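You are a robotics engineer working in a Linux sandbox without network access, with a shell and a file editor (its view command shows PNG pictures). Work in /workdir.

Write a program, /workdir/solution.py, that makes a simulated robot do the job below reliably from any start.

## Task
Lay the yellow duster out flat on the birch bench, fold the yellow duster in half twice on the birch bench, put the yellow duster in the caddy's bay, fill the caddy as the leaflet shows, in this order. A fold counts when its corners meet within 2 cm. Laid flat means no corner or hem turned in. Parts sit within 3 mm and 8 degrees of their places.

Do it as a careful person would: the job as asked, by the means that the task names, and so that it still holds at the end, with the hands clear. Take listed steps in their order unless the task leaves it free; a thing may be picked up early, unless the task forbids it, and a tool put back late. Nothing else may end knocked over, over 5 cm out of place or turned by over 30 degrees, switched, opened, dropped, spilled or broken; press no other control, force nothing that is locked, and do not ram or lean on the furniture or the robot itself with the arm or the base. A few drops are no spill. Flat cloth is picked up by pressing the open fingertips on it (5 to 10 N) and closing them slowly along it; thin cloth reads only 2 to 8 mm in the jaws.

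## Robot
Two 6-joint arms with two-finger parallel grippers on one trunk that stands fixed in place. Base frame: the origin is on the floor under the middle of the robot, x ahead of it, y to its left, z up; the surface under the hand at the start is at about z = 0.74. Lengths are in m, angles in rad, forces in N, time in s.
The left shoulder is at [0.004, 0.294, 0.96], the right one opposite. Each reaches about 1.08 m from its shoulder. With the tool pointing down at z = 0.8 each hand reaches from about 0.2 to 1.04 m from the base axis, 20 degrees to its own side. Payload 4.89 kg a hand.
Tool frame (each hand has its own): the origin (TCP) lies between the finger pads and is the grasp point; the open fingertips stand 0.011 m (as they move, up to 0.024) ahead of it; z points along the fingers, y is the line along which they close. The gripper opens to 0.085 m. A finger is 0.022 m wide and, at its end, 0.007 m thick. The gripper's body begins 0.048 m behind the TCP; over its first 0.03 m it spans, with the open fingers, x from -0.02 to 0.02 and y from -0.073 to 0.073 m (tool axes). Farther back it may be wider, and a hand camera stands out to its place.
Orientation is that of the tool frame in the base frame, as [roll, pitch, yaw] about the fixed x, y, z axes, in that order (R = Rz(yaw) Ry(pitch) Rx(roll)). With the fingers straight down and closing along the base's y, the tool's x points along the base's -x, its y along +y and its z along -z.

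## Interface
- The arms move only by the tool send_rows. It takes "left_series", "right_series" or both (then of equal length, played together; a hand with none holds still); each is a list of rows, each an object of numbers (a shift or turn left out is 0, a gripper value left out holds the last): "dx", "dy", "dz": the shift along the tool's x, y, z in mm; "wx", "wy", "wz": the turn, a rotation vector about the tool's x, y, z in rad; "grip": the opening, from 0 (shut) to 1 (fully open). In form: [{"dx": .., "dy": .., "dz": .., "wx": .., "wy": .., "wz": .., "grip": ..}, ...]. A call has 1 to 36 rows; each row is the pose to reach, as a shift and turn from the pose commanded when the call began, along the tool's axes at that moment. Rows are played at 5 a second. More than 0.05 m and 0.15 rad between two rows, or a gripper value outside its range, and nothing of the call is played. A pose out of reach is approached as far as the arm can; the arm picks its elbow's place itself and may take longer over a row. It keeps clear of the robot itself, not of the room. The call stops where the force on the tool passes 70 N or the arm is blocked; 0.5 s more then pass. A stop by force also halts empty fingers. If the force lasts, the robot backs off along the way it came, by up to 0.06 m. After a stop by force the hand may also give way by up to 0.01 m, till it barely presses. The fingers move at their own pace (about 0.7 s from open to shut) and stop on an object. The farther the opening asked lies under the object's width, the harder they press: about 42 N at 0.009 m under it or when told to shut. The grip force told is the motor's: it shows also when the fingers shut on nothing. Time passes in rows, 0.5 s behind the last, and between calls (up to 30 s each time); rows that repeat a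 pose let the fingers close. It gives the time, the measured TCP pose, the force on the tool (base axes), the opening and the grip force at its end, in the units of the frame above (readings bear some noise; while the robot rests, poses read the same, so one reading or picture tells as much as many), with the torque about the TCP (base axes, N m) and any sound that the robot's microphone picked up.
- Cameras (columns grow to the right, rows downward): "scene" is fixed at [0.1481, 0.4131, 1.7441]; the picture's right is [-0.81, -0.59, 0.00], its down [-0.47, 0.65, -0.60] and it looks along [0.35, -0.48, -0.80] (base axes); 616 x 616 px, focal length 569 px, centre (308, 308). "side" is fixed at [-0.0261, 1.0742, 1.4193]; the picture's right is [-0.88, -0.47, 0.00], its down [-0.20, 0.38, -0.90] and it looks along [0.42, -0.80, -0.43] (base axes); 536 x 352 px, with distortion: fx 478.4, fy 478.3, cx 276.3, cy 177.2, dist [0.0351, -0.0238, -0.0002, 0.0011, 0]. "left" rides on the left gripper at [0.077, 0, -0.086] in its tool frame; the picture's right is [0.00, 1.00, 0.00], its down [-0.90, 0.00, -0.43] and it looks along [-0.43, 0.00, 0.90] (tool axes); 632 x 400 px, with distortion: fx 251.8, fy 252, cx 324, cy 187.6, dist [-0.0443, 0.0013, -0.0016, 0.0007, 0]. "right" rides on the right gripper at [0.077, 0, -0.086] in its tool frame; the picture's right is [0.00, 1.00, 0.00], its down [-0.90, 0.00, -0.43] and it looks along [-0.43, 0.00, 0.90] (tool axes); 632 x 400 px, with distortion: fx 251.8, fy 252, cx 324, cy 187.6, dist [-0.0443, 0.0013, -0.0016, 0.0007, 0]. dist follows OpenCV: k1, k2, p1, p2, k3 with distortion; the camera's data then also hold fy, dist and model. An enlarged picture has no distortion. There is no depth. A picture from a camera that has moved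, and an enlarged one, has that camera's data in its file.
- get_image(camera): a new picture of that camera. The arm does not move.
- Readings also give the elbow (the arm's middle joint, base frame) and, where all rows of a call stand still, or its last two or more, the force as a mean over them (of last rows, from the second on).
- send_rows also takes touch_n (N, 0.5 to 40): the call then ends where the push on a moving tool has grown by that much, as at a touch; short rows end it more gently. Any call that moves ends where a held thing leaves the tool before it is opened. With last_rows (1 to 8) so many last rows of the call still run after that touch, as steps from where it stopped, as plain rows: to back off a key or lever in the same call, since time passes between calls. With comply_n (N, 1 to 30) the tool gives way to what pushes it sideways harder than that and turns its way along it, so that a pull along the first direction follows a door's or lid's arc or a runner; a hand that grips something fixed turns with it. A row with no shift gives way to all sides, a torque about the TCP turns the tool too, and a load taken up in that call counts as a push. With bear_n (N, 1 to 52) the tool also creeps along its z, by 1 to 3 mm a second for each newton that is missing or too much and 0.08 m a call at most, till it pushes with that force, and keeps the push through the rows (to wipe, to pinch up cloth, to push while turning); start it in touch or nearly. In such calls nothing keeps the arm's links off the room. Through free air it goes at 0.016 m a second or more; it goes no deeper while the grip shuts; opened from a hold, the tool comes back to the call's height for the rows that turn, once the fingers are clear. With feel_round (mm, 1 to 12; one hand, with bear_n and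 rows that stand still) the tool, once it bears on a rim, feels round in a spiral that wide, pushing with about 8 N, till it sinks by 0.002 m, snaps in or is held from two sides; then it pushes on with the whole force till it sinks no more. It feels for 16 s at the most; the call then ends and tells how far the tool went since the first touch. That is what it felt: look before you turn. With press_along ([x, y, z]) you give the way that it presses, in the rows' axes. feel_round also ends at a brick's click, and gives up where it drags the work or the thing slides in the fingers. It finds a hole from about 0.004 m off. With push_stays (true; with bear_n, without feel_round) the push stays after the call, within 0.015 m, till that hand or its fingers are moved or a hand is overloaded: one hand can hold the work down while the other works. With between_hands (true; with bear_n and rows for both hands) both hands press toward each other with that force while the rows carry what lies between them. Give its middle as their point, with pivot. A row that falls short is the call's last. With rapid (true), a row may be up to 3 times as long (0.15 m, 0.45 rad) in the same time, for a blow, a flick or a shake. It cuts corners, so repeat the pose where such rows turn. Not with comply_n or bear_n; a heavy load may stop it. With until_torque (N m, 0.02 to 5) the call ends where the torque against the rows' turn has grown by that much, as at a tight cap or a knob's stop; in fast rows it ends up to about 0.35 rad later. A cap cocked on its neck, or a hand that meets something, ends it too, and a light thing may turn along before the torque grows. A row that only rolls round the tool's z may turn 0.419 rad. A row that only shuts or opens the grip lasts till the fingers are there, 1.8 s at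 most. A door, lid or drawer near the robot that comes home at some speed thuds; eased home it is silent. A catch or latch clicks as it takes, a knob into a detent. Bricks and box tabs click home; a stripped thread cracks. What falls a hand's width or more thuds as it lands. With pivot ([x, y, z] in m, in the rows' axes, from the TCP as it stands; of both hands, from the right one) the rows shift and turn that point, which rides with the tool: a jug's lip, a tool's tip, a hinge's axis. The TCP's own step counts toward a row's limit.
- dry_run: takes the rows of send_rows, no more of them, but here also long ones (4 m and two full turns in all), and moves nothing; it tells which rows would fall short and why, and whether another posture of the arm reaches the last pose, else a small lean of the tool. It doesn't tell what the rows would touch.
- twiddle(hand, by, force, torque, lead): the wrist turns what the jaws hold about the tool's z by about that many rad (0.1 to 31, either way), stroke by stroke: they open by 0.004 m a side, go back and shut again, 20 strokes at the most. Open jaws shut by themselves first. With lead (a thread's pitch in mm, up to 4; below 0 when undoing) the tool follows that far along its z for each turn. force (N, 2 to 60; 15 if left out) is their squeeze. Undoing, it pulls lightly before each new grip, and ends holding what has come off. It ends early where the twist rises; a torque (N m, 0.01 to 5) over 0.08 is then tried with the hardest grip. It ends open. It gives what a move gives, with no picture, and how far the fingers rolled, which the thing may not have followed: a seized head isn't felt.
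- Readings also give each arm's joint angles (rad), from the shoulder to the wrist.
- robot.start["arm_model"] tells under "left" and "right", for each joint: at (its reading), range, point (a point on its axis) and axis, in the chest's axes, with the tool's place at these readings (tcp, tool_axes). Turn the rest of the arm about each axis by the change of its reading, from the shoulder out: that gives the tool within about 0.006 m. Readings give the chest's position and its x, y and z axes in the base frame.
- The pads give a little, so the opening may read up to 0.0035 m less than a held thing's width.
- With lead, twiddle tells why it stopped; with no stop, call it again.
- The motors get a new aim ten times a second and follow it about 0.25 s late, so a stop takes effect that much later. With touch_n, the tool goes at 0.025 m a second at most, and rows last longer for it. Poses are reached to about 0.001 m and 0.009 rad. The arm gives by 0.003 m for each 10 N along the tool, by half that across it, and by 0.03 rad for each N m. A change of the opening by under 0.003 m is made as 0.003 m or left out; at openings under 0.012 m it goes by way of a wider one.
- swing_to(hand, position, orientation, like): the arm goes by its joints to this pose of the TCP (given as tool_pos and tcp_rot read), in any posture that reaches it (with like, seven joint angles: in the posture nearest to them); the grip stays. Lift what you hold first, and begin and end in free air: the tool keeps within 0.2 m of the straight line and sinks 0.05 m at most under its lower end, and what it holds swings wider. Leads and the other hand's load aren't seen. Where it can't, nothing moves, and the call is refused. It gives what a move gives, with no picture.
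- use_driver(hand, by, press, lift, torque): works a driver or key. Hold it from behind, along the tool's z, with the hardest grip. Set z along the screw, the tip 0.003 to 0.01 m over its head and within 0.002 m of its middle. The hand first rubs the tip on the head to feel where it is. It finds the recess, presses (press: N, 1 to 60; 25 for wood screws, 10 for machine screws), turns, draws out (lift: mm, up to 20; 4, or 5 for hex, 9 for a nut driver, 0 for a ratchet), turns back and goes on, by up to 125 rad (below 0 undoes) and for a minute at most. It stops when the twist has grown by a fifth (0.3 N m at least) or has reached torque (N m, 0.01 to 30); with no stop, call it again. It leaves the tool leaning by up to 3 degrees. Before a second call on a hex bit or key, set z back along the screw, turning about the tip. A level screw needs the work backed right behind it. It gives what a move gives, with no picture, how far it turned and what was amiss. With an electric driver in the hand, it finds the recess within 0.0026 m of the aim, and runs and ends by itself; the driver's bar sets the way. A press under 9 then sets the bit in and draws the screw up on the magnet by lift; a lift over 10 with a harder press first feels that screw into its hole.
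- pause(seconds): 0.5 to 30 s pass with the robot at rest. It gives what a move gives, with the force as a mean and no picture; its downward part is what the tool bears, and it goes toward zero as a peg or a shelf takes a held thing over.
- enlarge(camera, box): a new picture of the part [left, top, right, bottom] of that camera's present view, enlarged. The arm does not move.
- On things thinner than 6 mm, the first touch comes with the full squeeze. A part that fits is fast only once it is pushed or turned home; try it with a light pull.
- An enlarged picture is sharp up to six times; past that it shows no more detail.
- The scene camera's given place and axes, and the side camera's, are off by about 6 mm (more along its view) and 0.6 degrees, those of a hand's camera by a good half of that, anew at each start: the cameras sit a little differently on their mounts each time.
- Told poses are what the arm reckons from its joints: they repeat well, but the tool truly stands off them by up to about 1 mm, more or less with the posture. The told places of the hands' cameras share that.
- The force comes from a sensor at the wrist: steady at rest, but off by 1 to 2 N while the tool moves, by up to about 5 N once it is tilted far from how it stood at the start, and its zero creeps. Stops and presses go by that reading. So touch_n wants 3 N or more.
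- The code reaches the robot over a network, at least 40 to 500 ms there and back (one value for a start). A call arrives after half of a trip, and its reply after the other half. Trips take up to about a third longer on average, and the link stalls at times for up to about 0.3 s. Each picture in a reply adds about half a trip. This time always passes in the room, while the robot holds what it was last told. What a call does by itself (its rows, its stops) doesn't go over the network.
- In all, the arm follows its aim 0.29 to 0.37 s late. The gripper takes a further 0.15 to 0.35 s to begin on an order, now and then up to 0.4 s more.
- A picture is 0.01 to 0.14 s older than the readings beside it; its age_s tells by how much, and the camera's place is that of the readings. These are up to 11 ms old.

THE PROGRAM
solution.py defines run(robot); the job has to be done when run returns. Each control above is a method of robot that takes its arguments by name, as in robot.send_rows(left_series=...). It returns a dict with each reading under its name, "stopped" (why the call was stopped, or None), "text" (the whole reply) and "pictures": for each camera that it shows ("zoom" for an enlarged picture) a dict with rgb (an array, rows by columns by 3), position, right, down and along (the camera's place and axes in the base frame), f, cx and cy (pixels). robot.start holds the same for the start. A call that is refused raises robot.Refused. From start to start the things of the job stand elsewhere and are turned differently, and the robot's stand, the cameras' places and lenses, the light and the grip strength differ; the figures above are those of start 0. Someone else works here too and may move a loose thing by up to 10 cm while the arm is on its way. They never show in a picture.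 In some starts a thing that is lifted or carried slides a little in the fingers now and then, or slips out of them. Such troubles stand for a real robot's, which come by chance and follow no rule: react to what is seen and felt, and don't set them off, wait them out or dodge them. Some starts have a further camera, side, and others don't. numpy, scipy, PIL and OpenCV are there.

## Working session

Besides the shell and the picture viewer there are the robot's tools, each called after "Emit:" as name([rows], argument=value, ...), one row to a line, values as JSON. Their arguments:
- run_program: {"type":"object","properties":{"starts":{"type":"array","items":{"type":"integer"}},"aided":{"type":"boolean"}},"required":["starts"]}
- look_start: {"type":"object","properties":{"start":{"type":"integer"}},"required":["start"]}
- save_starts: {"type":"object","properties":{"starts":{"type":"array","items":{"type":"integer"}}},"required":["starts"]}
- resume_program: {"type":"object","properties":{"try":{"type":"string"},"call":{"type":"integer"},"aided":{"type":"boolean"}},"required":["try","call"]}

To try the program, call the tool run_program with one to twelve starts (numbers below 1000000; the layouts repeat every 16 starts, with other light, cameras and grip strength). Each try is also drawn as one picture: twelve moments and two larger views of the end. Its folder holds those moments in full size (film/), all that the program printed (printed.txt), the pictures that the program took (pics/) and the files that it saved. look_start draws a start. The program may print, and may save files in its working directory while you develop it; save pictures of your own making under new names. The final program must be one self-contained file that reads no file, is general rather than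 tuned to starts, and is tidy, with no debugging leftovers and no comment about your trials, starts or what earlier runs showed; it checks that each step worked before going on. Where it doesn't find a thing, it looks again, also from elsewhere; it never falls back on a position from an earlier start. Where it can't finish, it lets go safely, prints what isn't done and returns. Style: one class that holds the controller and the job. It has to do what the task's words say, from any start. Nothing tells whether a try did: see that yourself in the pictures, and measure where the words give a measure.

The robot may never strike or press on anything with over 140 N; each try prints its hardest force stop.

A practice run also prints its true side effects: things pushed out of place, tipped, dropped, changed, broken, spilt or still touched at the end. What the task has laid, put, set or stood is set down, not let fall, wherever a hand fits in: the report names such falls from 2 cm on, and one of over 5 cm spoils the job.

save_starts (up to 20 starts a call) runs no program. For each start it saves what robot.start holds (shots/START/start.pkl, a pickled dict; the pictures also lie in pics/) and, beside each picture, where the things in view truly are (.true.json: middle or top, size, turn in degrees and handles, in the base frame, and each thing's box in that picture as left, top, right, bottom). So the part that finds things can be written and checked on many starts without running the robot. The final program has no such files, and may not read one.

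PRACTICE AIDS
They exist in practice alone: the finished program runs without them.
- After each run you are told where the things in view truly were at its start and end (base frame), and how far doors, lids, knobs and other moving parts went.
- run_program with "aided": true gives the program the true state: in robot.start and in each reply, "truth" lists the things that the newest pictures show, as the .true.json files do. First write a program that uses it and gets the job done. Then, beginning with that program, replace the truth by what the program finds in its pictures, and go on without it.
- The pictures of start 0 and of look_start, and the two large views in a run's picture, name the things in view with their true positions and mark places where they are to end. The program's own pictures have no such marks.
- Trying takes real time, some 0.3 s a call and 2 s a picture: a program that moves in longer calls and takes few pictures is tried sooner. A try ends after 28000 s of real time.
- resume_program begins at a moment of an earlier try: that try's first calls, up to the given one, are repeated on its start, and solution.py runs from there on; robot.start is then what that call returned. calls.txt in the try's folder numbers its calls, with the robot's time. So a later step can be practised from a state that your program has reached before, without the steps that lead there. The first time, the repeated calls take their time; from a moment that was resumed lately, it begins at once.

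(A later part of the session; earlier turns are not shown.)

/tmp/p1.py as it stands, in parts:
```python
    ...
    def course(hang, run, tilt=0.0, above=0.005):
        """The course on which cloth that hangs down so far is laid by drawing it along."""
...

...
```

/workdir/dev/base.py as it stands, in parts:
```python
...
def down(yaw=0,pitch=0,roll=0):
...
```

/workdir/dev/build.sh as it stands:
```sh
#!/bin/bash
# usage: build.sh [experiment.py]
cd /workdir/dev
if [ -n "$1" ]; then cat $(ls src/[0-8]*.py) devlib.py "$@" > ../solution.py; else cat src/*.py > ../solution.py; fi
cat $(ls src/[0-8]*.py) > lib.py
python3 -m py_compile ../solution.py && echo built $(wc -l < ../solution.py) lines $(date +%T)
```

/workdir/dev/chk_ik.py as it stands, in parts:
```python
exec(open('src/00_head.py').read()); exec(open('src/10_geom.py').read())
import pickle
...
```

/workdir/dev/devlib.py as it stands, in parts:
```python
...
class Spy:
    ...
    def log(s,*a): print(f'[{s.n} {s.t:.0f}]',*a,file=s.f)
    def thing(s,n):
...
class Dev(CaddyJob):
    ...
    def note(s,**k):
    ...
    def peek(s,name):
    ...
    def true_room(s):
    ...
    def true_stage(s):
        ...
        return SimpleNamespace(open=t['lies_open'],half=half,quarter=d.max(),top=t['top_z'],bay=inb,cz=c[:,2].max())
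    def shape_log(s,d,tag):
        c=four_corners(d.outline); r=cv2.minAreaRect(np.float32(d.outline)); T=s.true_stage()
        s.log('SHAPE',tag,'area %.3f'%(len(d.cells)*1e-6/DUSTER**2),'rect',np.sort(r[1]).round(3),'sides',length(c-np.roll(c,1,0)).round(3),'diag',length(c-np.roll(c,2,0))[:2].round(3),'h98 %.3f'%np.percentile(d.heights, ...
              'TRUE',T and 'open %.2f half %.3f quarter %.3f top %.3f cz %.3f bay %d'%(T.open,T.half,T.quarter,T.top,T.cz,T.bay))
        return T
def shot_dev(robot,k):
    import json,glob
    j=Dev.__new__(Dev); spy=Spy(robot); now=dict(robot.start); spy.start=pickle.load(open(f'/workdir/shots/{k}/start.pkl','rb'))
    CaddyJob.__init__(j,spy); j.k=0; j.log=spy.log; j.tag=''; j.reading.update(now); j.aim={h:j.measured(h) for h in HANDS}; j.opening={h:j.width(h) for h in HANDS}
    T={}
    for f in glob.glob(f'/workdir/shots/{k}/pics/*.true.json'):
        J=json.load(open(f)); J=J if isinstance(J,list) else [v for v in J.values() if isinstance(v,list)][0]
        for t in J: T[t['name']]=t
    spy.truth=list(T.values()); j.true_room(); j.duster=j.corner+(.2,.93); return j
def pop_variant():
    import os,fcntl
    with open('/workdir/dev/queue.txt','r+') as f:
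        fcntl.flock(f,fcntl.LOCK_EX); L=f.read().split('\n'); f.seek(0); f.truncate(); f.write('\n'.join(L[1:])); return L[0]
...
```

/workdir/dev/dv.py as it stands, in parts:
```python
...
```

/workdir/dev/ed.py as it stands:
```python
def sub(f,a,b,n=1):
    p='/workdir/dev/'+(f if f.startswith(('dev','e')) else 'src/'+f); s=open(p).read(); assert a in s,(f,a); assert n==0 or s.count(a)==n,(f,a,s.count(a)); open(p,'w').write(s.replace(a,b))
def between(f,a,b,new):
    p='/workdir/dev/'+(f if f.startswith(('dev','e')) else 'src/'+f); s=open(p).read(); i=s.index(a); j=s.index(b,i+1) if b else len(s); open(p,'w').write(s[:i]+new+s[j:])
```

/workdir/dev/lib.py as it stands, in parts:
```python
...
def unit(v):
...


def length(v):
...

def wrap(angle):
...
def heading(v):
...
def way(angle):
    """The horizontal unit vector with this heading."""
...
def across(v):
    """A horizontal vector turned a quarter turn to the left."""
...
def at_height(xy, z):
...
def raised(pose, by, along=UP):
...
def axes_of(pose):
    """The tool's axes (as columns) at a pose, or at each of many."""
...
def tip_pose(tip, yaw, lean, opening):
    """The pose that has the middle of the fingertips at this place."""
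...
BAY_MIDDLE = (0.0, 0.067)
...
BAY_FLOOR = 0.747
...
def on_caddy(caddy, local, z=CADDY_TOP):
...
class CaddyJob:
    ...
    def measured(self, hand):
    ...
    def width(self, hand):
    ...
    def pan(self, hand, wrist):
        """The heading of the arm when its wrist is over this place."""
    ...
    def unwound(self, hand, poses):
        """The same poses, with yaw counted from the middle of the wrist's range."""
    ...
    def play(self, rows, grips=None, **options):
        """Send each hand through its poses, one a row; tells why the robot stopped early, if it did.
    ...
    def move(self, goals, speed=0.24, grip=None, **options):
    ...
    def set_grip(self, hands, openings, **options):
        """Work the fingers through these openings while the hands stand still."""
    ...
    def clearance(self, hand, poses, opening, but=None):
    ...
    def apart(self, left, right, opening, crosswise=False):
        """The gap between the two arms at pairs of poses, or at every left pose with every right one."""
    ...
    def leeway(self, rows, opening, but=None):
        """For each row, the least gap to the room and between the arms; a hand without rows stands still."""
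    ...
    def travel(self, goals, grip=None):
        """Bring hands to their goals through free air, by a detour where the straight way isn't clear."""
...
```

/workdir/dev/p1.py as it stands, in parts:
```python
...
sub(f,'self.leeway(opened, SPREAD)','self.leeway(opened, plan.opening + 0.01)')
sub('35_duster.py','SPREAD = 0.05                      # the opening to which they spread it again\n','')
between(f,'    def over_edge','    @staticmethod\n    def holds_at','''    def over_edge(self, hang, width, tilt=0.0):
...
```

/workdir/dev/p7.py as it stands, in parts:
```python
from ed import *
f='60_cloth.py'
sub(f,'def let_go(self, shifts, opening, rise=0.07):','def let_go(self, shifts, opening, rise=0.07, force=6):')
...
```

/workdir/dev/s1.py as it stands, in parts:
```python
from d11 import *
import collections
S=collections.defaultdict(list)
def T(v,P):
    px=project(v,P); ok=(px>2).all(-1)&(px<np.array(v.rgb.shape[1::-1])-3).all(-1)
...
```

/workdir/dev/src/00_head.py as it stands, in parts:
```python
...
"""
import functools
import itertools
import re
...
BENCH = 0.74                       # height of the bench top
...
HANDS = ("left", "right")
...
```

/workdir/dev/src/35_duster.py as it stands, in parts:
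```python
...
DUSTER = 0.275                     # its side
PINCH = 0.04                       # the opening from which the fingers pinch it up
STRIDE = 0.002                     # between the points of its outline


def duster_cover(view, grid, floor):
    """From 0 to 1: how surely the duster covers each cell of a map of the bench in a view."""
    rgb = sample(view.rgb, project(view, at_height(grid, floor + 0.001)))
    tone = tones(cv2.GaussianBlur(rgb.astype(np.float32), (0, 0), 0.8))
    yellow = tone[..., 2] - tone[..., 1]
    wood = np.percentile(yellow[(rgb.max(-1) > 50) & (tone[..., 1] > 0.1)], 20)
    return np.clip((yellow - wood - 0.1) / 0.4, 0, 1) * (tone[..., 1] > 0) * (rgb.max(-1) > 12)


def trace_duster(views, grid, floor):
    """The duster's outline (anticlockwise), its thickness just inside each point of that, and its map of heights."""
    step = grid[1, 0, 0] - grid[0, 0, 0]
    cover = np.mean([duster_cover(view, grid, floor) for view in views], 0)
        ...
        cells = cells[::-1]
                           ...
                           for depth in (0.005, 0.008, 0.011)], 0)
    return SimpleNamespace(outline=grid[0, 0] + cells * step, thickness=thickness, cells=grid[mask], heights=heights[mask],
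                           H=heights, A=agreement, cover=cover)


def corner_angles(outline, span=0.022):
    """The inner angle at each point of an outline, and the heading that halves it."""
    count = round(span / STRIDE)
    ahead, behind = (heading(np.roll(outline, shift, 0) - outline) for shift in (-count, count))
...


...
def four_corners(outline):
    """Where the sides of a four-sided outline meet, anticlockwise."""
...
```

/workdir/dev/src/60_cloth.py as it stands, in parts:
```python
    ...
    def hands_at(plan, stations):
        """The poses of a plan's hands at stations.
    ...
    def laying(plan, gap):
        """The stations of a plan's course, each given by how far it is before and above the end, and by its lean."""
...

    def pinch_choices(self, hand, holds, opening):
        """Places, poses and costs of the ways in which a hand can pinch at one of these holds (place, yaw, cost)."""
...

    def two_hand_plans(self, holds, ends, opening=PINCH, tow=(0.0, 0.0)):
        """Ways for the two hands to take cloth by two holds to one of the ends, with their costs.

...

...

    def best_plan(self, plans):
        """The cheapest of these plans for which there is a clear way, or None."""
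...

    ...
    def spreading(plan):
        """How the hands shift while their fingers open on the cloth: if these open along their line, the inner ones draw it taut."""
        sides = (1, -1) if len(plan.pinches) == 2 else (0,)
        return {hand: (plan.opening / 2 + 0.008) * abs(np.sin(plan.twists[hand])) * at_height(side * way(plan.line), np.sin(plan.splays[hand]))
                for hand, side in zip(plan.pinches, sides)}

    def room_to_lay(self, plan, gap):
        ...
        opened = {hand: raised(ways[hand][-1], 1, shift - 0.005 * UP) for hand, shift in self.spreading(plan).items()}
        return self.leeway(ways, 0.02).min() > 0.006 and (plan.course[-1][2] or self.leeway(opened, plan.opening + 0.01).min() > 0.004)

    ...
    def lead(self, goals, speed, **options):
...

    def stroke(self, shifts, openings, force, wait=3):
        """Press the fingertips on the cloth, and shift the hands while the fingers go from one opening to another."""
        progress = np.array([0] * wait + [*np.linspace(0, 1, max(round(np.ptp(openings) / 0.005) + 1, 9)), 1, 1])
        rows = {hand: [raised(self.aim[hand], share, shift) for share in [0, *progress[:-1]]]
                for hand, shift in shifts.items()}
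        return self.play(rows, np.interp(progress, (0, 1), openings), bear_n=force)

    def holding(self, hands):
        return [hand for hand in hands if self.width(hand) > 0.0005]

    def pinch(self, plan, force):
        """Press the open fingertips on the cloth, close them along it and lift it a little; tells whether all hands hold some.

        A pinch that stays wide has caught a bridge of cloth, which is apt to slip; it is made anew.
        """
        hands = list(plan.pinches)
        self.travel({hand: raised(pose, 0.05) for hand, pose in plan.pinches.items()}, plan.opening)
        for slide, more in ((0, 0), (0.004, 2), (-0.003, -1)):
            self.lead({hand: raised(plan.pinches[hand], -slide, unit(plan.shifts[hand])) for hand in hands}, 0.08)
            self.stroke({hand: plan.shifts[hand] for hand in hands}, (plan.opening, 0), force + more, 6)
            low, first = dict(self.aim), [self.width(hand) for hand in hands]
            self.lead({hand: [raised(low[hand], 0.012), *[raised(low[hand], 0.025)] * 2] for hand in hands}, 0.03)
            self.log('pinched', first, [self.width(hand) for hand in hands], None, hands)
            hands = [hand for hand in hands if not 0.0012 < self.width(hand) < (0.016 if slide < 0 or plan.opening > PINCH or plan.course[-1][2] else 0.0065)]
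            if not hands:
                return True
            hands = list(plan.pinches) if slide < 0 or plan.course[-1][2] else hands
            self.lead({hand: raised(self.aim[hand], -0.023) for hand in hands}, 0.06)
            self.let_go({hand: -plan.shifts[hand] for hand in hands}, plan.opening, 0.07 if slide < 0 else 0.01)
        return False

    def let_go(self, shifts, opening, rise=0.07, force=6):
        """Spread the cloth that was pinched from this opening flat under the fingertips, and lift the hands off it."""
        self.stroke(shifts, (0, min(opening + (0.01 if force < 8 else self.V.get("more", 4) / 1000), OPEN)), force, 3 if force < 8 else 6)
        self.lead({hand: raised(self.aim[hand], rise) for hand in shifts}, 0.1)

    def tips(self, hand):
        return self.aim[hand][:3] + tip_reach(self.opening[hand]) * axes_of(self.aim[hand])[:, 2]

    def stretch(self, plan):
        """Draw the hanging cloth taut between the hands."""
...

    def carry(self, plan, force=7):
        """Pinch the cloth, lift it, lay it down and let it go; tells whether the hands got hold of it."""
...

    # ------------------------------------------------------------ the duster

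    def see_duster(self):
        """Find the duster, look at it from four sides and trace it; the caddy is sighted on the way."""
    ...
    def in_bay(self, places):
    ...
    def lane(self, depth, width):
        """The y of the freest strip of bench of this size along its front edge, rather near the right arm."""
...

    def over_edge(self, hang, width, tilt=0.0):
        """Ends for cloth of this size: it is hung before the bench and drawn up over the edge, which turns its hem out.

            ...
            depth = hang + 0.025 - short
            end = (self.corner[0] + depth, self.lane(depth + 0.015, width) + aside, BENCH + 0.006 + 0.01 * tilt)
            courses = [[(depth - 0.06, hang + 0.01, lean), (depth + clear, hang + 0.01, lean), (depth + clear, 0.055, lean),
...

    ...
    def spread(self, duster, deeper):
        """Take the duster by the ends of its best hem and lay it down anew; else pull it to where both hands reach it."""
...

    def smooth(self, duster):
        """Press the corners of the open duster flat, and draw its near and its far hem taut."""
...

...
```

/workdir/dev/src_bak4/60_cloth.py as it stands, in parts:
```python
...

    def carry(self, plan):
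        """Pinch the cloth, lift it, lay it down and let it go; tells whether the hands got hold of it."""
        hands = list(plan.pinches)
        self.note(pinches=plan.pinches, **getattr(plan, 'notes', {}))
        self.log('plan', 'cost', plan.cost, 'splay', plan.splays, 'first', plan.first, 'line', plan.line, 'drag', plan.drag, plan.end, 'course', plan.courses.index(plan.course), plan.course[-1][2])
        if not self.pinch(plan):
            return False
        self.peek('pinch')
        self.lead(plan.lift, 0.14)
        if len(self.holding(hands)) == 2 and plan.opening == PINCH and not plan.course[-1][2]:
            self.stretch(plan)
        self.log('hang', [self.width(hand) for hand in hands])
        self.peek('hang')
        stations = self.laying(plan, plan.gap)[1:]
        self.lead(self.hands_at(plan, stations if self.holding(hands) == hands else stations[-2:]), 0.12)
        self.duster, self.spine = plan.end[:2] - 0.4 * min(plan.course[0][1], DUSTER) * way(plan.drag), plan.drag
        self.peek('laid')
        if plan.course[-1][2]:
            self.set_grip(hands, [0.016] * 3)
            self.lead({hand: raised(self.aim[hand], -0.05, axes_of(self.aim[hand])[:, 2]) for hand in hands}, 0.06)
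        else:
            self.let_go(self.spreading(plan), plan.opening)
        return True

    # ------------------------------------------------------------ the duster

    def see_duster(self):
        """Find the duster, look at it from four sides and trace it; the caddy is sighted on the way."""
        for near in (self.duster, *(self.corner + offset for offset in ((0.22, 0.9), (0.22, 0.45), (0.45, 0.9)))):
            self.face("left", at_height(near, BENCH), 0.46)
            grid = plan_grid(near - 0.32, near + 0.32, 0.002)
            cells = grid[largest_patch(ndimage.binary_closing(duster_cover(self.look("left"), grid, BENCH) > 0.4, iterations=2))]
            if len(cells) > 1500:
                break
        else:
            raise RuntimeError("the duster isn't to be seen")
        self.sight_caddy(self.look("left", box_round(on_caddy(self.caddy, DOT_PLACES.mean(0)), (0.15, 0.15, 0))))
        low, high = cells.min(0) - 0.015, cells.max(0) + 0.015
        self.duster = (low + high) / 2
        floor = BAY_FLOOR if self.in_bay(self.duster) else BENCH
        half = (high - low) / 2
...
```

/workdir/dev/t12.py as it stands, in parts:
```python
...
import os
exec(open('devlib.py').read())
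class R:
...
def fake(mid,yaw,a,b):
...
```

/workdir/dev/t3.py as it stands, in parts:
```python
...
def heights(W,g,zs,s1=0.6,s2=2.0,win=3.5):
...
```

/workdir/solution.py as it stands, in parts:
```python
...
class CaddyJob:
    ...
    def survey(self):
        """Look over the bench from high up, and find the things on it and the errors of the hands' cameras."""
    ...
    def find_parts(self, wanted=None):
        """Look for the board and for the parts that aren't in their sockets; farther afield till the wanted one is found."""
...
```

View /workdir/v/a.png

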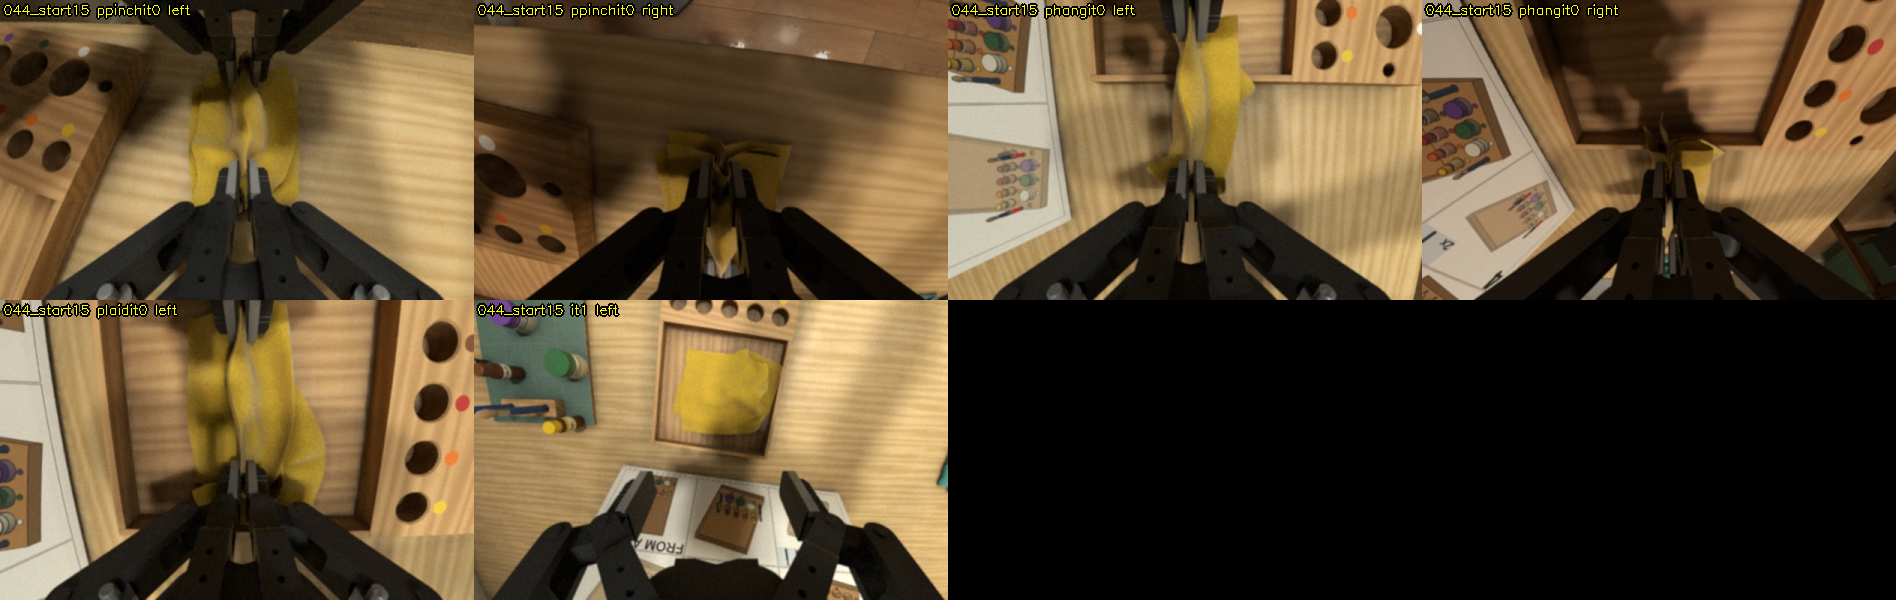

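```bash
cd /workdir/dev; cat > p8.py <<'E'
from ed import *
f='60_cloth.py'
between(f,'    def two_hand_plans','    def best_plan','''    def two_hand_plans(self, holds, ends, grip=SPREADING):
        """Ways for the two hands to take cloth by two holds to one of the ends, with their costs.

        An end is the place between the hands, the heading of the drag, that from the first hold to the second, some courses
        and a cost. While their fingers close, the hands draw nearer so as not to tug at each other's cloth.
        """
        for order in ((0, 1), (1, 0)):
            places, poses, costs = zip(*(self.pinch_choices(hand, holds[number], grip) for hand, number in zip(HANDS, order)))
            if not all(map(len, poses)):
                continue
            between = self.apart(*poses, grip.opening, crosswise=True)
            for end, drag, line, courses, cost in ends:
                line = line + np.pi * order[1]
                turn = wrap(line - heading(places[0][0] - places[1][0]))
                if abs(turn) > 2.1 or np.sin(line) < -0.4:
                    continue
                left, right = (np.where(np.abs(poses[k][:, 3] + turn - self.pan(hand, end)) < 2.8, costs[k], np.inf)
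                               for k, hand in enumerate(HANDS))
                total = left[:, None] + right + 0.2 * abs(turn) + np.where(between > 0.008, -8 * np.minimum(between, 0.04), np.inf)
                for i, j in zip(*np.unravel_index(np.argsort(total, axis=None)[:8], total.shape)):
                    pinches, pair = {"left": poses[0][i], "right": poses[1][j]}, np.array([places[0][i], places[1][j]])
                    closing = at_height(across(way([pose[3] for pose in pinches.values()])), 0)
                    nearer = np.clip(length(pair[0] - pair[1]) / 2 - 0.04, 0, grip.opening / 2)
                    shifts = at_height(grip.tow, 0) + nearer * closing * np.sum(closing * unit(pair[::-1] - pair), 1, keepdims=True)
                    span = np.subtract(*(pair + shifts))
                    yield SimpleNamespace(pinches=pinches, grip=grip, shifts=dict(zip(HANDS, shifts)), middle=(pair + shifts).mean(0),
                                          first=heading(span), line=heading(span) + wrap(line - heading(span)), gap=length(span),
                                          end=end, drag=drag, courses=courses, cost=cost + total[i, j])

    def one_hand_plans(self, holds, ends, grip=SPREADING):
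        """Ways for the left hand to take cloth by a hold to one of the ends, whose heading here is the cloth's turn."""
        for place, pose, cost in zip(*self.pinch_choices("left", holds, grip)):
            for end, drag, turn, courses, more in ends:
                if abs(pose[3] + wrap(turn) - self.pan("left", end)) < 2.8:
                    yield SimpleNamespace(pinches={"left": pose}, grip=grip, shifts={"left": np.zeros(3)}, middle=place, first=0,
                                          line=wrap(turn), gap=0, end=end, drag=drag, courses=courses,
                                          cost=cost + more + 0.2 * abs(wrap(turn)) + 0.1 * abs(pose[3]))

''')
between(f,'    def pinch_choices','    def two_hand_plans','''    def pinch_choices(self, hand, holds, grip):
        """Places, poses and costs of the ways in which a hand can pinch at one of these holds (place, yaw, cost)."""
        choices = [(at_height(place, BAY_FLOOR if self.in_bay(place) else BENCH), yaw + turn, cost + abs(lean), lean)
                   for place, yaw, cost in holds for turn in (0, np.pi) for lean in (0, -0.25, 0.25, -0.45, 0.45, -0.6, 0.6, -0.75, 0.75)]
        poses = self.unwound(hand, [tip_pose(place + at_height(0.006 * np.sign(lean) * way(yaw), grip.height + 0.011 * abs(np.sin(lean))),
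                                             yaw, lean * way(yaw), grip.opening * (grip.force > 0)) for place, yaw, _, lean in choices])
        clear = np.minimum(self.clearance(hand, poses, grip.opening), self.clearance(hand, raised(poses, 0.06), grip.opening)) > 0.004
        return (np.array([choice[0] for choice in choices])[clear], poses[clear],
                np.array([choice[2] for choice in choices])[clear])

''')
sub(f,'plan.opening','plan.grip.opening',0)
sub(f,'(plan.course[-1][2] or self.leeway(opened','(plan.grip.folding or self.leeway(opened')
between(f,'    def stroke(','    def tips(','''    def stroke(self, shifts, openings, force, wait=3):
        """Press the fingertips on the cloth, and shift the hands while the fingers go from one opening to another."""
        progress = np.array([0] * wait + [*np.linspace(0, 1, max(round(np.ptp(openings) / 0.005) + 1, 9)), 1, 1])
        rows = {hand: [raised(self.aim[hand], share, shift) for share in [0, *progress[:-1]]]
                for hand, shift in shifts.items()}
        return self.play(rows, np.interp(progress, (0, 1), openings), **({"bear_n": force} if force else {}))

    def holding(self, hands):
        return [hand for hand in hands if self.width(hand) > 0.0005]

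    def pinch(self, plan):
        """Press the open fingertips on the cloth, close them along it and lift it a little; tells whether all hands hold some.

        A pinch that stays wide has caught a bridge of cloth, which is apt to slip; it is made anew.
        """
        hands, grip = list(plan.pinches), plan.grip
        self.travel({hand: raised(pose, 0.05) for hand, pose in plan.pinches.items()}, grip.opening)
        for slide, more in ((0, 0), (0.004, 2), (-0.003, -1))[:1 if grip.folding else 3]:
            self.lead({hand: raised(plan.pinches[hand], -slide, unit(plan.shifts[hand])) for hand in hands}, 0.08)
            self.stroke({hand: plan.shifts[hand] for hand in hands}, (grip.opening, 0), grip.force + more, 6 if grip.force else 1)
            low, first = dict(self.aim), [self.width(hand) for hand in hands]
            self.lead({hand: [raised(low[hand], 0.012), *[raised(low[hand], 0.025)] * 2] for hand in hands}, 0.03)
            self.log('pinched', first, [self.width(hand) for hand in hands], None, hands)
            hands = [hand for hand in hands if not 0.0012 < self.width(hand) < (0.016 if slide < 0 or grip.folding else 0.0065)]
            if not hands:
                return True
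            last = slide < 0 or grip.folding
            hands = list(plan.pinches) if last else hands
            self.lead({hand: raised(self.aim[hand], -0.023) for hand in hands}, 0.06)
            self.let_go({hand: -plan.shifts[hand] for hand in hands}, grip, 0.07 if last else 0.01)
        return False

    def let_go(self, shifts, grip, rise=0.07):
        """Spread the pinched cloth flat under the fingertips, and lift the hands off it."""
        self.stroke(shifts, (0, grip.opening + 0.01), min(grip.force, 6))
        self.lead({hand: raised(self.aim[hand], rise) for hand in shifts}, 0.1)

''')
between(f,'    def carry(','    # ------------------------------------------------------------ the duster','''    def carry(self, plan):
        """Pinch the cloth, lift it, lay it down and let it go; tells whether the hands got hold of it."""
        hands = list(plan.pinches)
        self.note(pinches=plan.pinches, **getattr(plan, 'notes', {}))
        self.log('plan', 'cost', plan.cost, 'splay', plan.splays, 'first', plan.first, 'line', plan.line, 'drag', plan.drag, plan.end, 'course', plan.courses.index(plan.course), plan.course[-1][2], 'F' if plan.grip.folding else 'E' if len(hands) == 2 else 'r')
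        if not self.pinch(plan):
            return False
        self.peek('pinch')
        self.lead(plan.lift, 0.14)
        if len(self.holding(hands)) == 2 and not plan.grip.folding:
            self.stretch(plan)
        self.log('hang', [self.width(hand) for hand in hands])
        self.peek('hang')
        stations = self.laying(plan, plan.gap)[1:]
        self.lead(self.hands_at(plan, stations if self.holding(hands) == hands else stations[-2:]), 0.12)
        self.duster, self.spine = plan.end[:2] - 0.4 * min(plan.course[0][1], DUSTER) * way(plan.drag), plan.drag
        self.peek('laid')
        if plan.grip.folding:
            self.set_grip(hands, [0.016] * 3)
            self.lead({hand: raised(self.aim[hand], -0.05, axes_of(self.aim[hand])[:, 2]) for hand in hands}, 0.06)
        else:
            self.let_go(self.spreading(plan), plan.grip)
        return True

    def leave_cloth(self):
        """After a mishap, lay what the hands hold on the free part of the bench, and lift them clear."""
        self.aim = {hand: self.measured(hand) for hand in HANDS}
        hands = [hand for hand in HANDS if self.opening[hand] == 0]
        if hands:
            middle = np.mean([self.tips(hand) for hand in hands], 0)
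            end = np.array([self.corner[0] + 0.28, self.lane(0.3, DUSTER), BENCH + 0.02])
            stops = [middle + (0.03, 0, 0.04), at_height(middle + (0.06, 0, 0), BENCH + 0.3), end + (-0.15, 0, 0.28), end]
            starts = dict(self.aim)
            for stop in stops:
                self.move({hand: raised(starts[hand], 1, stop - middle) for hand in hands}, 0.12, **({"touch_n": 8} if stop is end else {}))
            self.set_grip(hands, [0.03] * 3)
            self.duster = end[:2] - (0.08, 0)
        self.move({hand: raised(self.aim[hand], np.clip(BENCH + 0.15 - self.aim[hand][2], 0, 1)) for hand in HANDS}, 0.1)

''')
sub(f,'def over_edge(self, hang, width, tilt=0.0):','def over_edge(self, hang, width, tilt=0.0, height=0.006):')
sub(f,'BENCH + 0.006 + 0.01 * tilt)','BENCH + height)')
between(f,'    def smooth(',None,'''    def tug(self, first, second, inward, reach):
        """Press the fingertips on the cloth next to two places, and draw each away from the other."""
        along = unit(second - first)
        holds = [[(place + inward + side * (0.01 + PINCH / 2) * along, heading(across(along)), 0)] for place, side in ((first, 1), (second, -1))]
        plans = [plan for plan in self.two_hand_plans(holds, [(first, 0, heading(along), None, 0)]) if plan.cost < np.inf]
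        if plans:
            plan = min(plans, key=lambda plan: plan.cost)
            self.travel({hand: raised(pose, 0.03) for hand, pose in plan.pinches.items()}, PINCH)
            self.lead(plan.pinches, 0.08)
            self.stroke({hand: -reach * unit(shift) for hand, shift in plan.shifts.items()}, (PINCH, PINCH), 6, 5)
            self.lead({hand: raised(self.aim[hand], 0.04) for hand in HANDS}, 0.1)
        self.log('tug', reach, len(plans))

    def smooth(self, duster):
        """Press the corners of the open duster flat, and draw its near and its far hem taut."""
        for first, second in duster.corners[np.argsort(duster.corners[:, 0])].reshape(2, 2, 2):
            self.tug(first, second, 0.012 * unit(2 * duster.corners.mean(0) - first - second), 0.016)

    def square(self, duster):
        """Draw the open duster out along its shorter diagonal, for the corners of a rhombus wouldn't meet."""
        first, second = duster.tips[int(duster.skew > 0)::2]
        self.tug(first + 0.008 * unit(second - first), second + 0.008 * unit(first - second), 0, abs(duster.skew) / 4 + 0.001)

    @staticmethod
    def fold_holds(first, second, deeper=0.0):
        """The holds at the two ends of a fold's line."""
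        return [[(place + (0.017 + deeper) * unit(other - place), heading(other - place), 0)]
                for place, other in ((first, second), (second, first))]

    def fold_plan(self, corners, deeper, folds):
        middles = (corners + np.roll(corners, 1, 0)) / 2
        lines = sorted([middles[::2], middles[1::2]], key=lambda line: length(line[1] - line[0]))[:2 - folds]
        along = unit(np.subtract(*lines[0]))
        if folds:
            grip = Grip(self.V.get('op', 60) / 1000, self.V.get('tow', 30) / 1000 * np.sign(along @ way(self.spine)) * along, self.V.get('ff', 7), folding=True)
            ends = self.over_edge(DUSTER / 2 + 0.01, DUSTER / 2 + 0.02, self.V.get('tilt', 0.15), 0.01)
        else:
            grip, ends = Grip(folding=True), self.over_edge(DUSTER / 2 + 0.01, DUSTER + 0.02, 0.6, 0.012)
        ends = [(end, 0, line, *rest) for end, *rest in ends[:4] for line in (np.pi / 2, -np.pi / 2)]
        plan = self.best_plan(itertools.chain(*(self.two_hand_plans(self.fold_holds(*line, deeper + 0.003 * folds), ends, grip) for line in lines)))
        if not plan:
            raise RuntimeError("the hands have no room to fold the duster")
        return plan

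    def fold(self, duster, deeper, folds):
        """Halve the duster, which has so many folds: pinch it at the ends of the new fold, lift it and lay it down.

        Two layers are towed toward their fold meanwhile, for the lower one follows the fingers only while it slides.
        The second fold is left standing up a little, so that it can be taken by its faces.
        """
        return self.carry(self.fold_plan(duster.corners, deeper, folds))

    def stow(self, duster, deeper):
        """Take the folded duster by its last fold, draw it over the bay's rim and lay it in the bay."""
        k = np.argmax((duster.corners + np.roll(duster.corners, -1, 0)) @ way(self.spine))
        first, second, third, fourth = np.roll(duster.corners, -k, 0)
        outward, depth = unit(first + second - third - fourth), length(first + second - third - fourth) / 2
        hang, bay = DUSTER / 2 - 0.022, on_caddy(self.caddy, BAY_MIDDLE)[:2]
        inset = np.clip(depth - hang + 0.003, 0.004, 0.02)
        ends = [(at_height(bay + (hang - DUSTER / 4 - up / 2) * way(drag), BAY_FLOOR + 0.012 + up), drag, drag + np.pi / 2,
                 [[(0.19, hang + 0.03 - up, 0), (0.12, hang - 0.01 - up, 0), (0.06, 0.06 - up, tilt), (0.02, 0.02 - up / 2, tilt), (0, 0, tilt)]], -3 * tilt)
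                for drag in self.caddy[2] + np.arange(4) * np.pi / 2 for tilt, up in ((0.6, 0.004), (0.45, 0.01), (0.3, 0.014))]
        holds = self.fold_holds(first - inset * outward, second - inset * outward, 0.005 + deeper)
        self.log('stow depth', depth, 'inset', inset)
        plan = self.best_plan(self.two_hand_plans(holds, ends, Grip(2 * inset + 0.024, force=0, height=0.009, folding=True)))
        if not plan:
            raise RuntimeError("the hands have no room to put the duster in the bay")
        return self.carry(plan)

    def shows(self, duster, steps):
        """Whether the duster looks as it should after so many of its steps: laid flat, folded, folded again, put in the bay."""
        if not steps:
            return True
        shares, short, long, gap = LOOKS[steps - 1]
        pairs = zip((duster.share, duster.sides[0], duster.sides[1]), (shares, short, long))
        return (all(low < np.min(values) and np.max(values) < high for values, (low, high) in pairs) and duster.gap < gap
                and all(self.in_bay(corner) == (steps == 4) for corner in duster.tips))

    def do_duster(self):
        """Lay the duster flat, fold it twice and put it in the bay, anew where a step turns out badly; tells how many steps are done."""
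        steps = strokes = misses = 0
        for it in range(40):
            try:
                self.tag = 'it%d' % it
                duster = self.see_duster()
                steps = next(number for number in (steps + 1, steps, 0) if self.shows(duster, number))
                if self.shape_log(duster, steps) or steps == 4:
                    break
                if steps < 2 and not strokes and duster.share > 0.925 and duster.gap < 0.018:
                    self.smooth(duster)
                    steps, strokes = 0, 1
                elif steps == 1 and strokes < 3 and abs(duster.skew) > 0.005:
                    self.square(duster)
                    steps, strokes = 0, strokes + 1
                else:
                    deeper, strokes = 0.006 * (misses % 3), 0
                    held = self.stow(duster, deeper) if steps == 3 else self.fold(duster, deeper, steps - 1) if steps else self.spread(duster, deeper)
                    misses = 0 if held else misses + 1
            except RuntimeError as trouble:
                self.log('TROUBLE', trouble)
                self.leave_cloth()
                misses += 1
        return steps
''')
f='35_duster.py'
sub(f,'''STRIDE = 0.002                     # between the points of its outline
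''','''STRIDE = 0.002                     # between the points of its outline

# How it looks after each step: the range of the share of its area that shows, of its short and of its long sides,
# and how much of a corner may be missing.
LOOKS = [((0.96, 1.05), (0.26, 0.285), (0.26, 0.285), 0.0105),
         ((0.475, 0.515), (0.128, 0.145), (0.265, 0.287), 0.012),
         ((0.165, 0.28), (0.09, 0.15), (0.125, 0.155), 0.022),
         ((0.21, 0.285), (0.11, 0.152), (0.125, 0.156), 0.016)]

# A way to take it: from which opening, towing it how far, pressing how hard, from which height, and whether for a fold.
Grip = collections.namedtuple("Grip", "opening tow force height folding", defaults=(PINCH, (0.0, 0.0), 7, 0.005, False))
SPREADING = Grip()
''')
between(f,'    return SimpleNamespace(outline=grid','\n\ndef corner_angles','''    outline = grid[0, 0] + cells * step
    corners = four_corners(outline)
    tips = outline[length(outline[:, None] - corners).argmin(0)]
    sides = length(corners - np.roll(corners, 1, 0)).reshape(2, 2).T
    return SimpleNamespace(outline=outline, thickness=thickness, share=mask.sum() * (step / DUSTER) ** 2, corners=corners, tips=tips,
                           sides=sides[np.argsort(sides.sum(1))], gap=length(tips - corners).max(),
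                           skew=np.subtract(*length(tips[:2] - tips[2:])), cells=grid[mask], heights=heights[mask])
''')
sub('00_head.py','import functools\n','import collections\nimport functools\n')
between('devlib.py','    def shape_log','def shot_dev','''    def shape_log(s,d,steps):
        T=s.true_stage(); s.peeking=s.V.get('peek',0) and steps>=2
        pickle.dump((s.tag,steps,s.robot.thing('duster'),d),open('shape_%s.pkl'%s.tag,'wb'))
        s.log('SHAPE',s.tag,'stage',steps,'area %.3f'%d.share,'sides',(d.sides.ravel()*1000).round().astype(int),'gap %.0f skew %.0f'%(d.gap*1000,d.skew*1000),'h90 %.0f'%(1000*np.percentile(d.heights,90)),
              'TRUE',T and 'open %.2f half %.0f quarter %.0f top %.0f cz %.0f bay %d'%(T.open,T.half*1000,T.quarter*1000,(T.top-BENCH)*1000,(T.cz-BENCH)*1000,T.bay))
        return s.robot.t>s.V.get('limit',1e9)+(100 if steps>=2 else 0)
''')
sub('devlib.py','def pop_variant','''def aided_dev(robot):
    j=Dev(robot); j.true_room(); j.duster=j.corner+(.2,.93); return j
def pop_variant''')
E
python3 p8.py; cat t12.py; cat > e15.py <<'E'
HALVES={'028_start15':(87,[[0.5143,0.5062],[0.3775,0.5091],[0.3817,0.232],[0.5167,0.232]]),'028_start4':(109,[[0.4347,0.4529],[0.4256,0.1715],[0.5626,0.1734],[0.5712,0.4469]]),'028_start2':(166,[[0.4615,0.447],[0.3268,0.447],[0.3304,0.173],[0.4665,0.1718]])}
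def run(robot):
    line=pop_variant(); V=eval('dict(%s)'%line); org=V.get('org','028_start15'); call,corners=HALVES[org]
    j=Dev(robot,org,call); j.V=V; j.peeking=True; j.tag='it0'; j.log('VARIANT',line)
    try:
        j.carry(j.fold_plan(np.array(corners),V.get('deep',0)/1000,1))
        j.tag='it1'; d=j.see_duster(); j.shape_log(d,3)
        if j.true_stage().quarter<0.035:
            j.stow(d,0); j.tag='it2'; d=j.see_duster(); j.shape_log(d,4)
    except Exception as e:
        import traceback; j.log(traceback.format_exc()[-600:])
E
./build.sh e15.py
```

```text
from dv import *
import os
exec(open('devlib.py').read())
class R:
    Refused=Exception
    def dry_run(s,**k): return dict(text='')
    def __init__(s,k):
        s.start=pickle.load(open(f'/workdir/shots/{k%16}/start.pkl','rb')); T={}
        for f in glob.glob(f'/workdir/shots/{k%16}/pics/*.true.json'):
            J=json.load(open(f)); J=J if isinstance(J,list) else [v for v in J.values() if isinstance(v,list)][0]
            for t in J: T[t['name']]=t
        s.start['truth']=list(T.values())
def fake(mid,yaw,a,b):
    c=mid+turned(np.array([(-a,-b),(a,-b),(a,b),(-a,b)])/2,yaw)
    o=np.vstack([np.linspace(p,q,int(length(q-p)/STRIDE),endpoint=False) for p,q in zip(c,np.roll(c,-1,0))])
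    return SimpleNamespace(outline=o,thickness=np.full(len(o),.002))
if __name__=='__main__':
  for k in map(int,sys.argv[1:]):
    j=Dev(R(k)); j.log=lambda *a:0
    try: j.true_room()
    except Exception as e: print(k,'no truth',e); continue
    j.variant='E'; j.aim={h:j.parked(h) for h in HANDS}; out=[]; got=[]
    def carry(p,*a): got.append(p); j.spine=p.drag; out.append('k%d c%.1f e%.2f s%s'%(p.courses.index(p.course),p.cost,p.end[0]-j.corner[0],list(p.splays.values())))
    j.carry=carry
    mid,yaw=np.array([j.corner[0]+.16,j.lane(.3,.295)]),0
    def T(f,*a):
        t=time.time()
        try: f(*a)
        except RuntimeError as e: out.append('FAIL')
        out[-1]+=' t%.0f'%(time.time()-t)
    F=fake(mid,yaw,.275,.275); n=len(F.outline)//4
    import lib
    for side in (0,):
        lib.find_hems=lambda d:[(1,side*n,(side+1)*n)]; j.one_hand_plans=lambda *a:[]
        T(j.spread,F,0)
    T(j.fold,F,0,0); p=got[-1]
    T(j.fold,fake(p.end[:2]-.058*way(p.drag),p.drag,.14,.28),0,1); p=got[-1]
    T(j.stow,fake(p.end[:2]-.055*way(p.drag),p.drag,.14,.14),0); out[-1]+=' drag %.1f tilt %.1f'%(got[-1].drag,got[-1].course[-1][2])
    print(k,j.corner,'lane',(mid-j.corner).round(2),'|',' | '.join(out))
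built 1915 lines 00:29:41
```

```bash
cd /workdir/dev; python3 - <<'E'
s=open('t12.py').read()
s=s.replace("thickness=np.full(len(o),.002))","thickness=np.full(len(o),.002),corners=c,tips=c)").replace("T(j.stow,fake(p.end[:2]-.055*way(p.drag),p.drag,.14,.14),0)","T(j.stow,fake(p.end[:2]-.048*way(p.drag),p.drag,.118,.14),0)").replace("tilt %.1f","tilt %.2f")
open('t12.py','w').write(s)
E
(python3 t12.py 0 1 2 3 4 5 6 7 > /tmp/a.txt 2>&1 & python3 t12.py 8 9 10 11 12 13 14 15 > /tmp/b.txt 2>&1; wait); cat /tmp/a.txt /tmp/b.txt | cut -c1-230; echo "tilt=0.15" > queue.txt
```

```text
0 [ 0.28  -0.585] lane [0.16 0.98] | k1 c0.5 e0.29 s[0, 0.25] t1 | k1 c0.1 e0.15 s[0, 0] t1 | k1 c0.8 e0.17 s[0.25, 0.25] t0 | k0 c-1.2 e0.27 s[0, 0.25] t0 drag -0.7 tilt 0.45
1 [ 0.38  -0.585] lane [0.16 0.86] | k0 c0.4 e0.29 s[0.25, 0.5] t1 | k0 c-0.3 e0.17 s[0, 0] t0 | k0 c0.5 e0.17 s[0, 0.25] t0 | k0 c-1.4 e0.32 s[0, 0.25] t0 drag -0.1 tilt 0.45
2 [ 0.28  -0.585] lane [0.16 0.92] | k0 c0.4 e0.29 s[0, 0.25] t1 | k0 c-0.3 e0.17 s[0, 0] t0 | k0 c0.4 e0.17 s[0, 0.25] t0 | k0 c-1.4 e0.30 s[0, 0.25] t0 drag 0.1 tilt 0.45
3 [ 0.38  -0.585] lane [0.16 0.86] | k0 c0.4 e0.29 s[0.25, 0.5] t2 | k0 c-0.3 e0.17 s[0, 0] t0 | k0 c0.5 e0.17 s[0, 0.25] t0 | k0 c-1.4 e0.30 s[0, 0.25] t0 drag -0.0 tilt 0.45
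4 [ 0.38  -0.635] lane [0.16 0.94] | k0 c0.4 e0.29 s[0, 0.25] t1 | k0 c-0.3 e0.17 s[0, 0] t0 | k0 c0.4 e0.17 s[0.25, 0] t0 | k0 c-1.4 e0.31 s[0, 0.25] t0 drag 0.1 tilt 0.45
5 [ 0.38  -0.585] lane [0.16 0.91] | k0 c0.4 e0.29 s[0, 0.25] t1 | k0 c-0.3 e0.17 s[0, 0] t0 | k0 c0.8 e0.17 s[0.25, 0.25] t0 | k0 c-1.4 e0.33 s[0, 0.25] t0 drag 0.0 tilt 0.45
6 [ 0.28  -0.585] lane [0.16 0.93] | k0 c0.4 e0.29 s[0, 0.7] t1 | k0 c-0.3 e0.17 s[0, 0] t0 | k0 c0.5 e0.17 s[0, 0.25] t0 | k0 c-1.4 e0.31 s[0, 0.25] t0 drag -0.2 tilt 0.45
7 [ 0.33  -0.585] lane [0.16 0.88] | k0 c0.4 e0.29 s[0, 0.25] t1 | k0 c-0.3 e0.17 s[0, 0] t0 | k0 c0.5 e0.17 s[0, 0.25] t0 | k0 c-1.4 e0.19 s[0, 0.25] t0 drag 6.2 tilt 0.45
8 [ 0.33  -0.685] lane [0.16 0.96] | k0 c0.4 e0.29 s[0, 0.25] t2 | k0 c-0.3 e0.17 s[0, 0] t0 | k0 c0.5 e0.17 s[0, 0.25] t0 | k0 c-1.4 e0.26 s[0, 0.25] t0 drag 0.1 tilt 0.45
9 [ 0.38  -0.585] lane [0.16 0.87] | k0 c0.4 e0.29 s[0.5, 0.5] t1 | k0 c-0.3 e0.17 s[0, 0] t0 | k0 c0.5 e0.17 s[0, 0.25] t0 | k0 c-1.4 e0.29 s[0, 0.25] t0 drag 0.0 tilt 0.45
10 [ 0.28  -0.635] lane [0.16 0.96] | k0 c0.4 e0.29 s[0, 0.25] t1 | k0 c-0.3 e0.17 s[0, 0] t0 | k0 c0.5 e0.17 s[0, 0.25] t0 | k0 c-1.4 e0.18 s[0, 0.25] t0 drag -0.1 tilt 0.45
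11 [ 0.28  -0.585] lane [0.16 0.9 ] | k0 c0.4 e0.29 s[0, 0.25] t1 | k0 c-0.3 e0.17 s[0, 0] t0 | k0 c0.4 e0.17 s[0, 0.25] t0 | k0 c-1.4 e0.31 s[0, 0.25] t0 drag -0.1 tilt 0.45
12 [ 0.38  -0.635] lane [0.16 0.93] | k0 c0.4 e0.29 s[0, 0.25] t1 | k0 c-0.3 e0.17 s[0, 0] t0 | k0 c0.4 e0.17 s[0, 0.25] t0 | k0 c-1.4 e0.29 s[0, 0.25] t0 drag 0.1 tilt 0.45
13 [ 0.33  -0.635] lane [0.16 1.  ] | k1 c1.0 e0.26 s[0, 0.25] t4 | k0 c-0.3 e0.17 s[0, 0.25] t0 | k0 c0.8 e0.17 s[0.25, 0.25] t0 | k0 c-1.3 e0.28 s[0, 0.25] t0 drag -0.6 tilt 0.45
14 [ 0.38  -0.635] lane [0.16 0.87] | k0 c0.4 e0.29 s[0, 0.5] t1 | k0 c-0.3 e0.17 s[0, 0] t0 | k0 c0.5 e0.17 s[0, 0.25] t0 | k0 c-1.4 e0.33 s[0, 0.25] t0 drag 0.0 tilt 0.45
15 [ 0.33  -0.585] lane [0.16 0.94] | k0 c0.4 e0.29 s[0, 0.25] t1 | k0 c-0.3 e0.17 s[0, 0] t0 | k0 c0.8 e0.17 s[0.25, 0.25] t0 | k0 c-1.4 e0.31 s[0, 0.25] t0 drag -0.2 tilt 0.45
```

```bash
cd /workdir/dev; cat > e19.py <<'E'
def run(robot):
    line=pop_variant(); j=Dev(robot); j.V=eval('dict(%s)'%line); j.log('VARIANT',line)
    try:
        j.survey(); j.find_parts(); j.log('surveyed')
        j.log('RESULT',j.do_duster())
    except Exception as e:
        import traceback; j.log('ERR',traceback.format_exc())
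E
python3 - <<'E'
V=["tilt=0.0,op=60,tow=30","tilt=0.15,op=50,tow=40","tilt=0.3,op=60,tow=40"]
open('/workdir/dev/queue.txt','w').write('\n'.join(v+',peek=1,limit=620' for v in V*4)+'\n')
E
./build.sh e19.py; python3 -m pyflakes ../solution.py 2>/dev/null | head; grep -n "def find_parts" -A3 ../solution.py | head -5
```

```text
built 1911 lines 00:30:31
1553:    def find_parts(self, wanted=None):
1554-        """Look for the board and for the parts that aren't in their sockets; farther afield till the wanted one is found."""
1555-        missing = [part for part in self.parts if not part.seated]
1556-        for number, offset in enumerate(((0.2, 0.3), (0.2, 0.62), (0.42, 0.25), (0.2, 0.9))):
```

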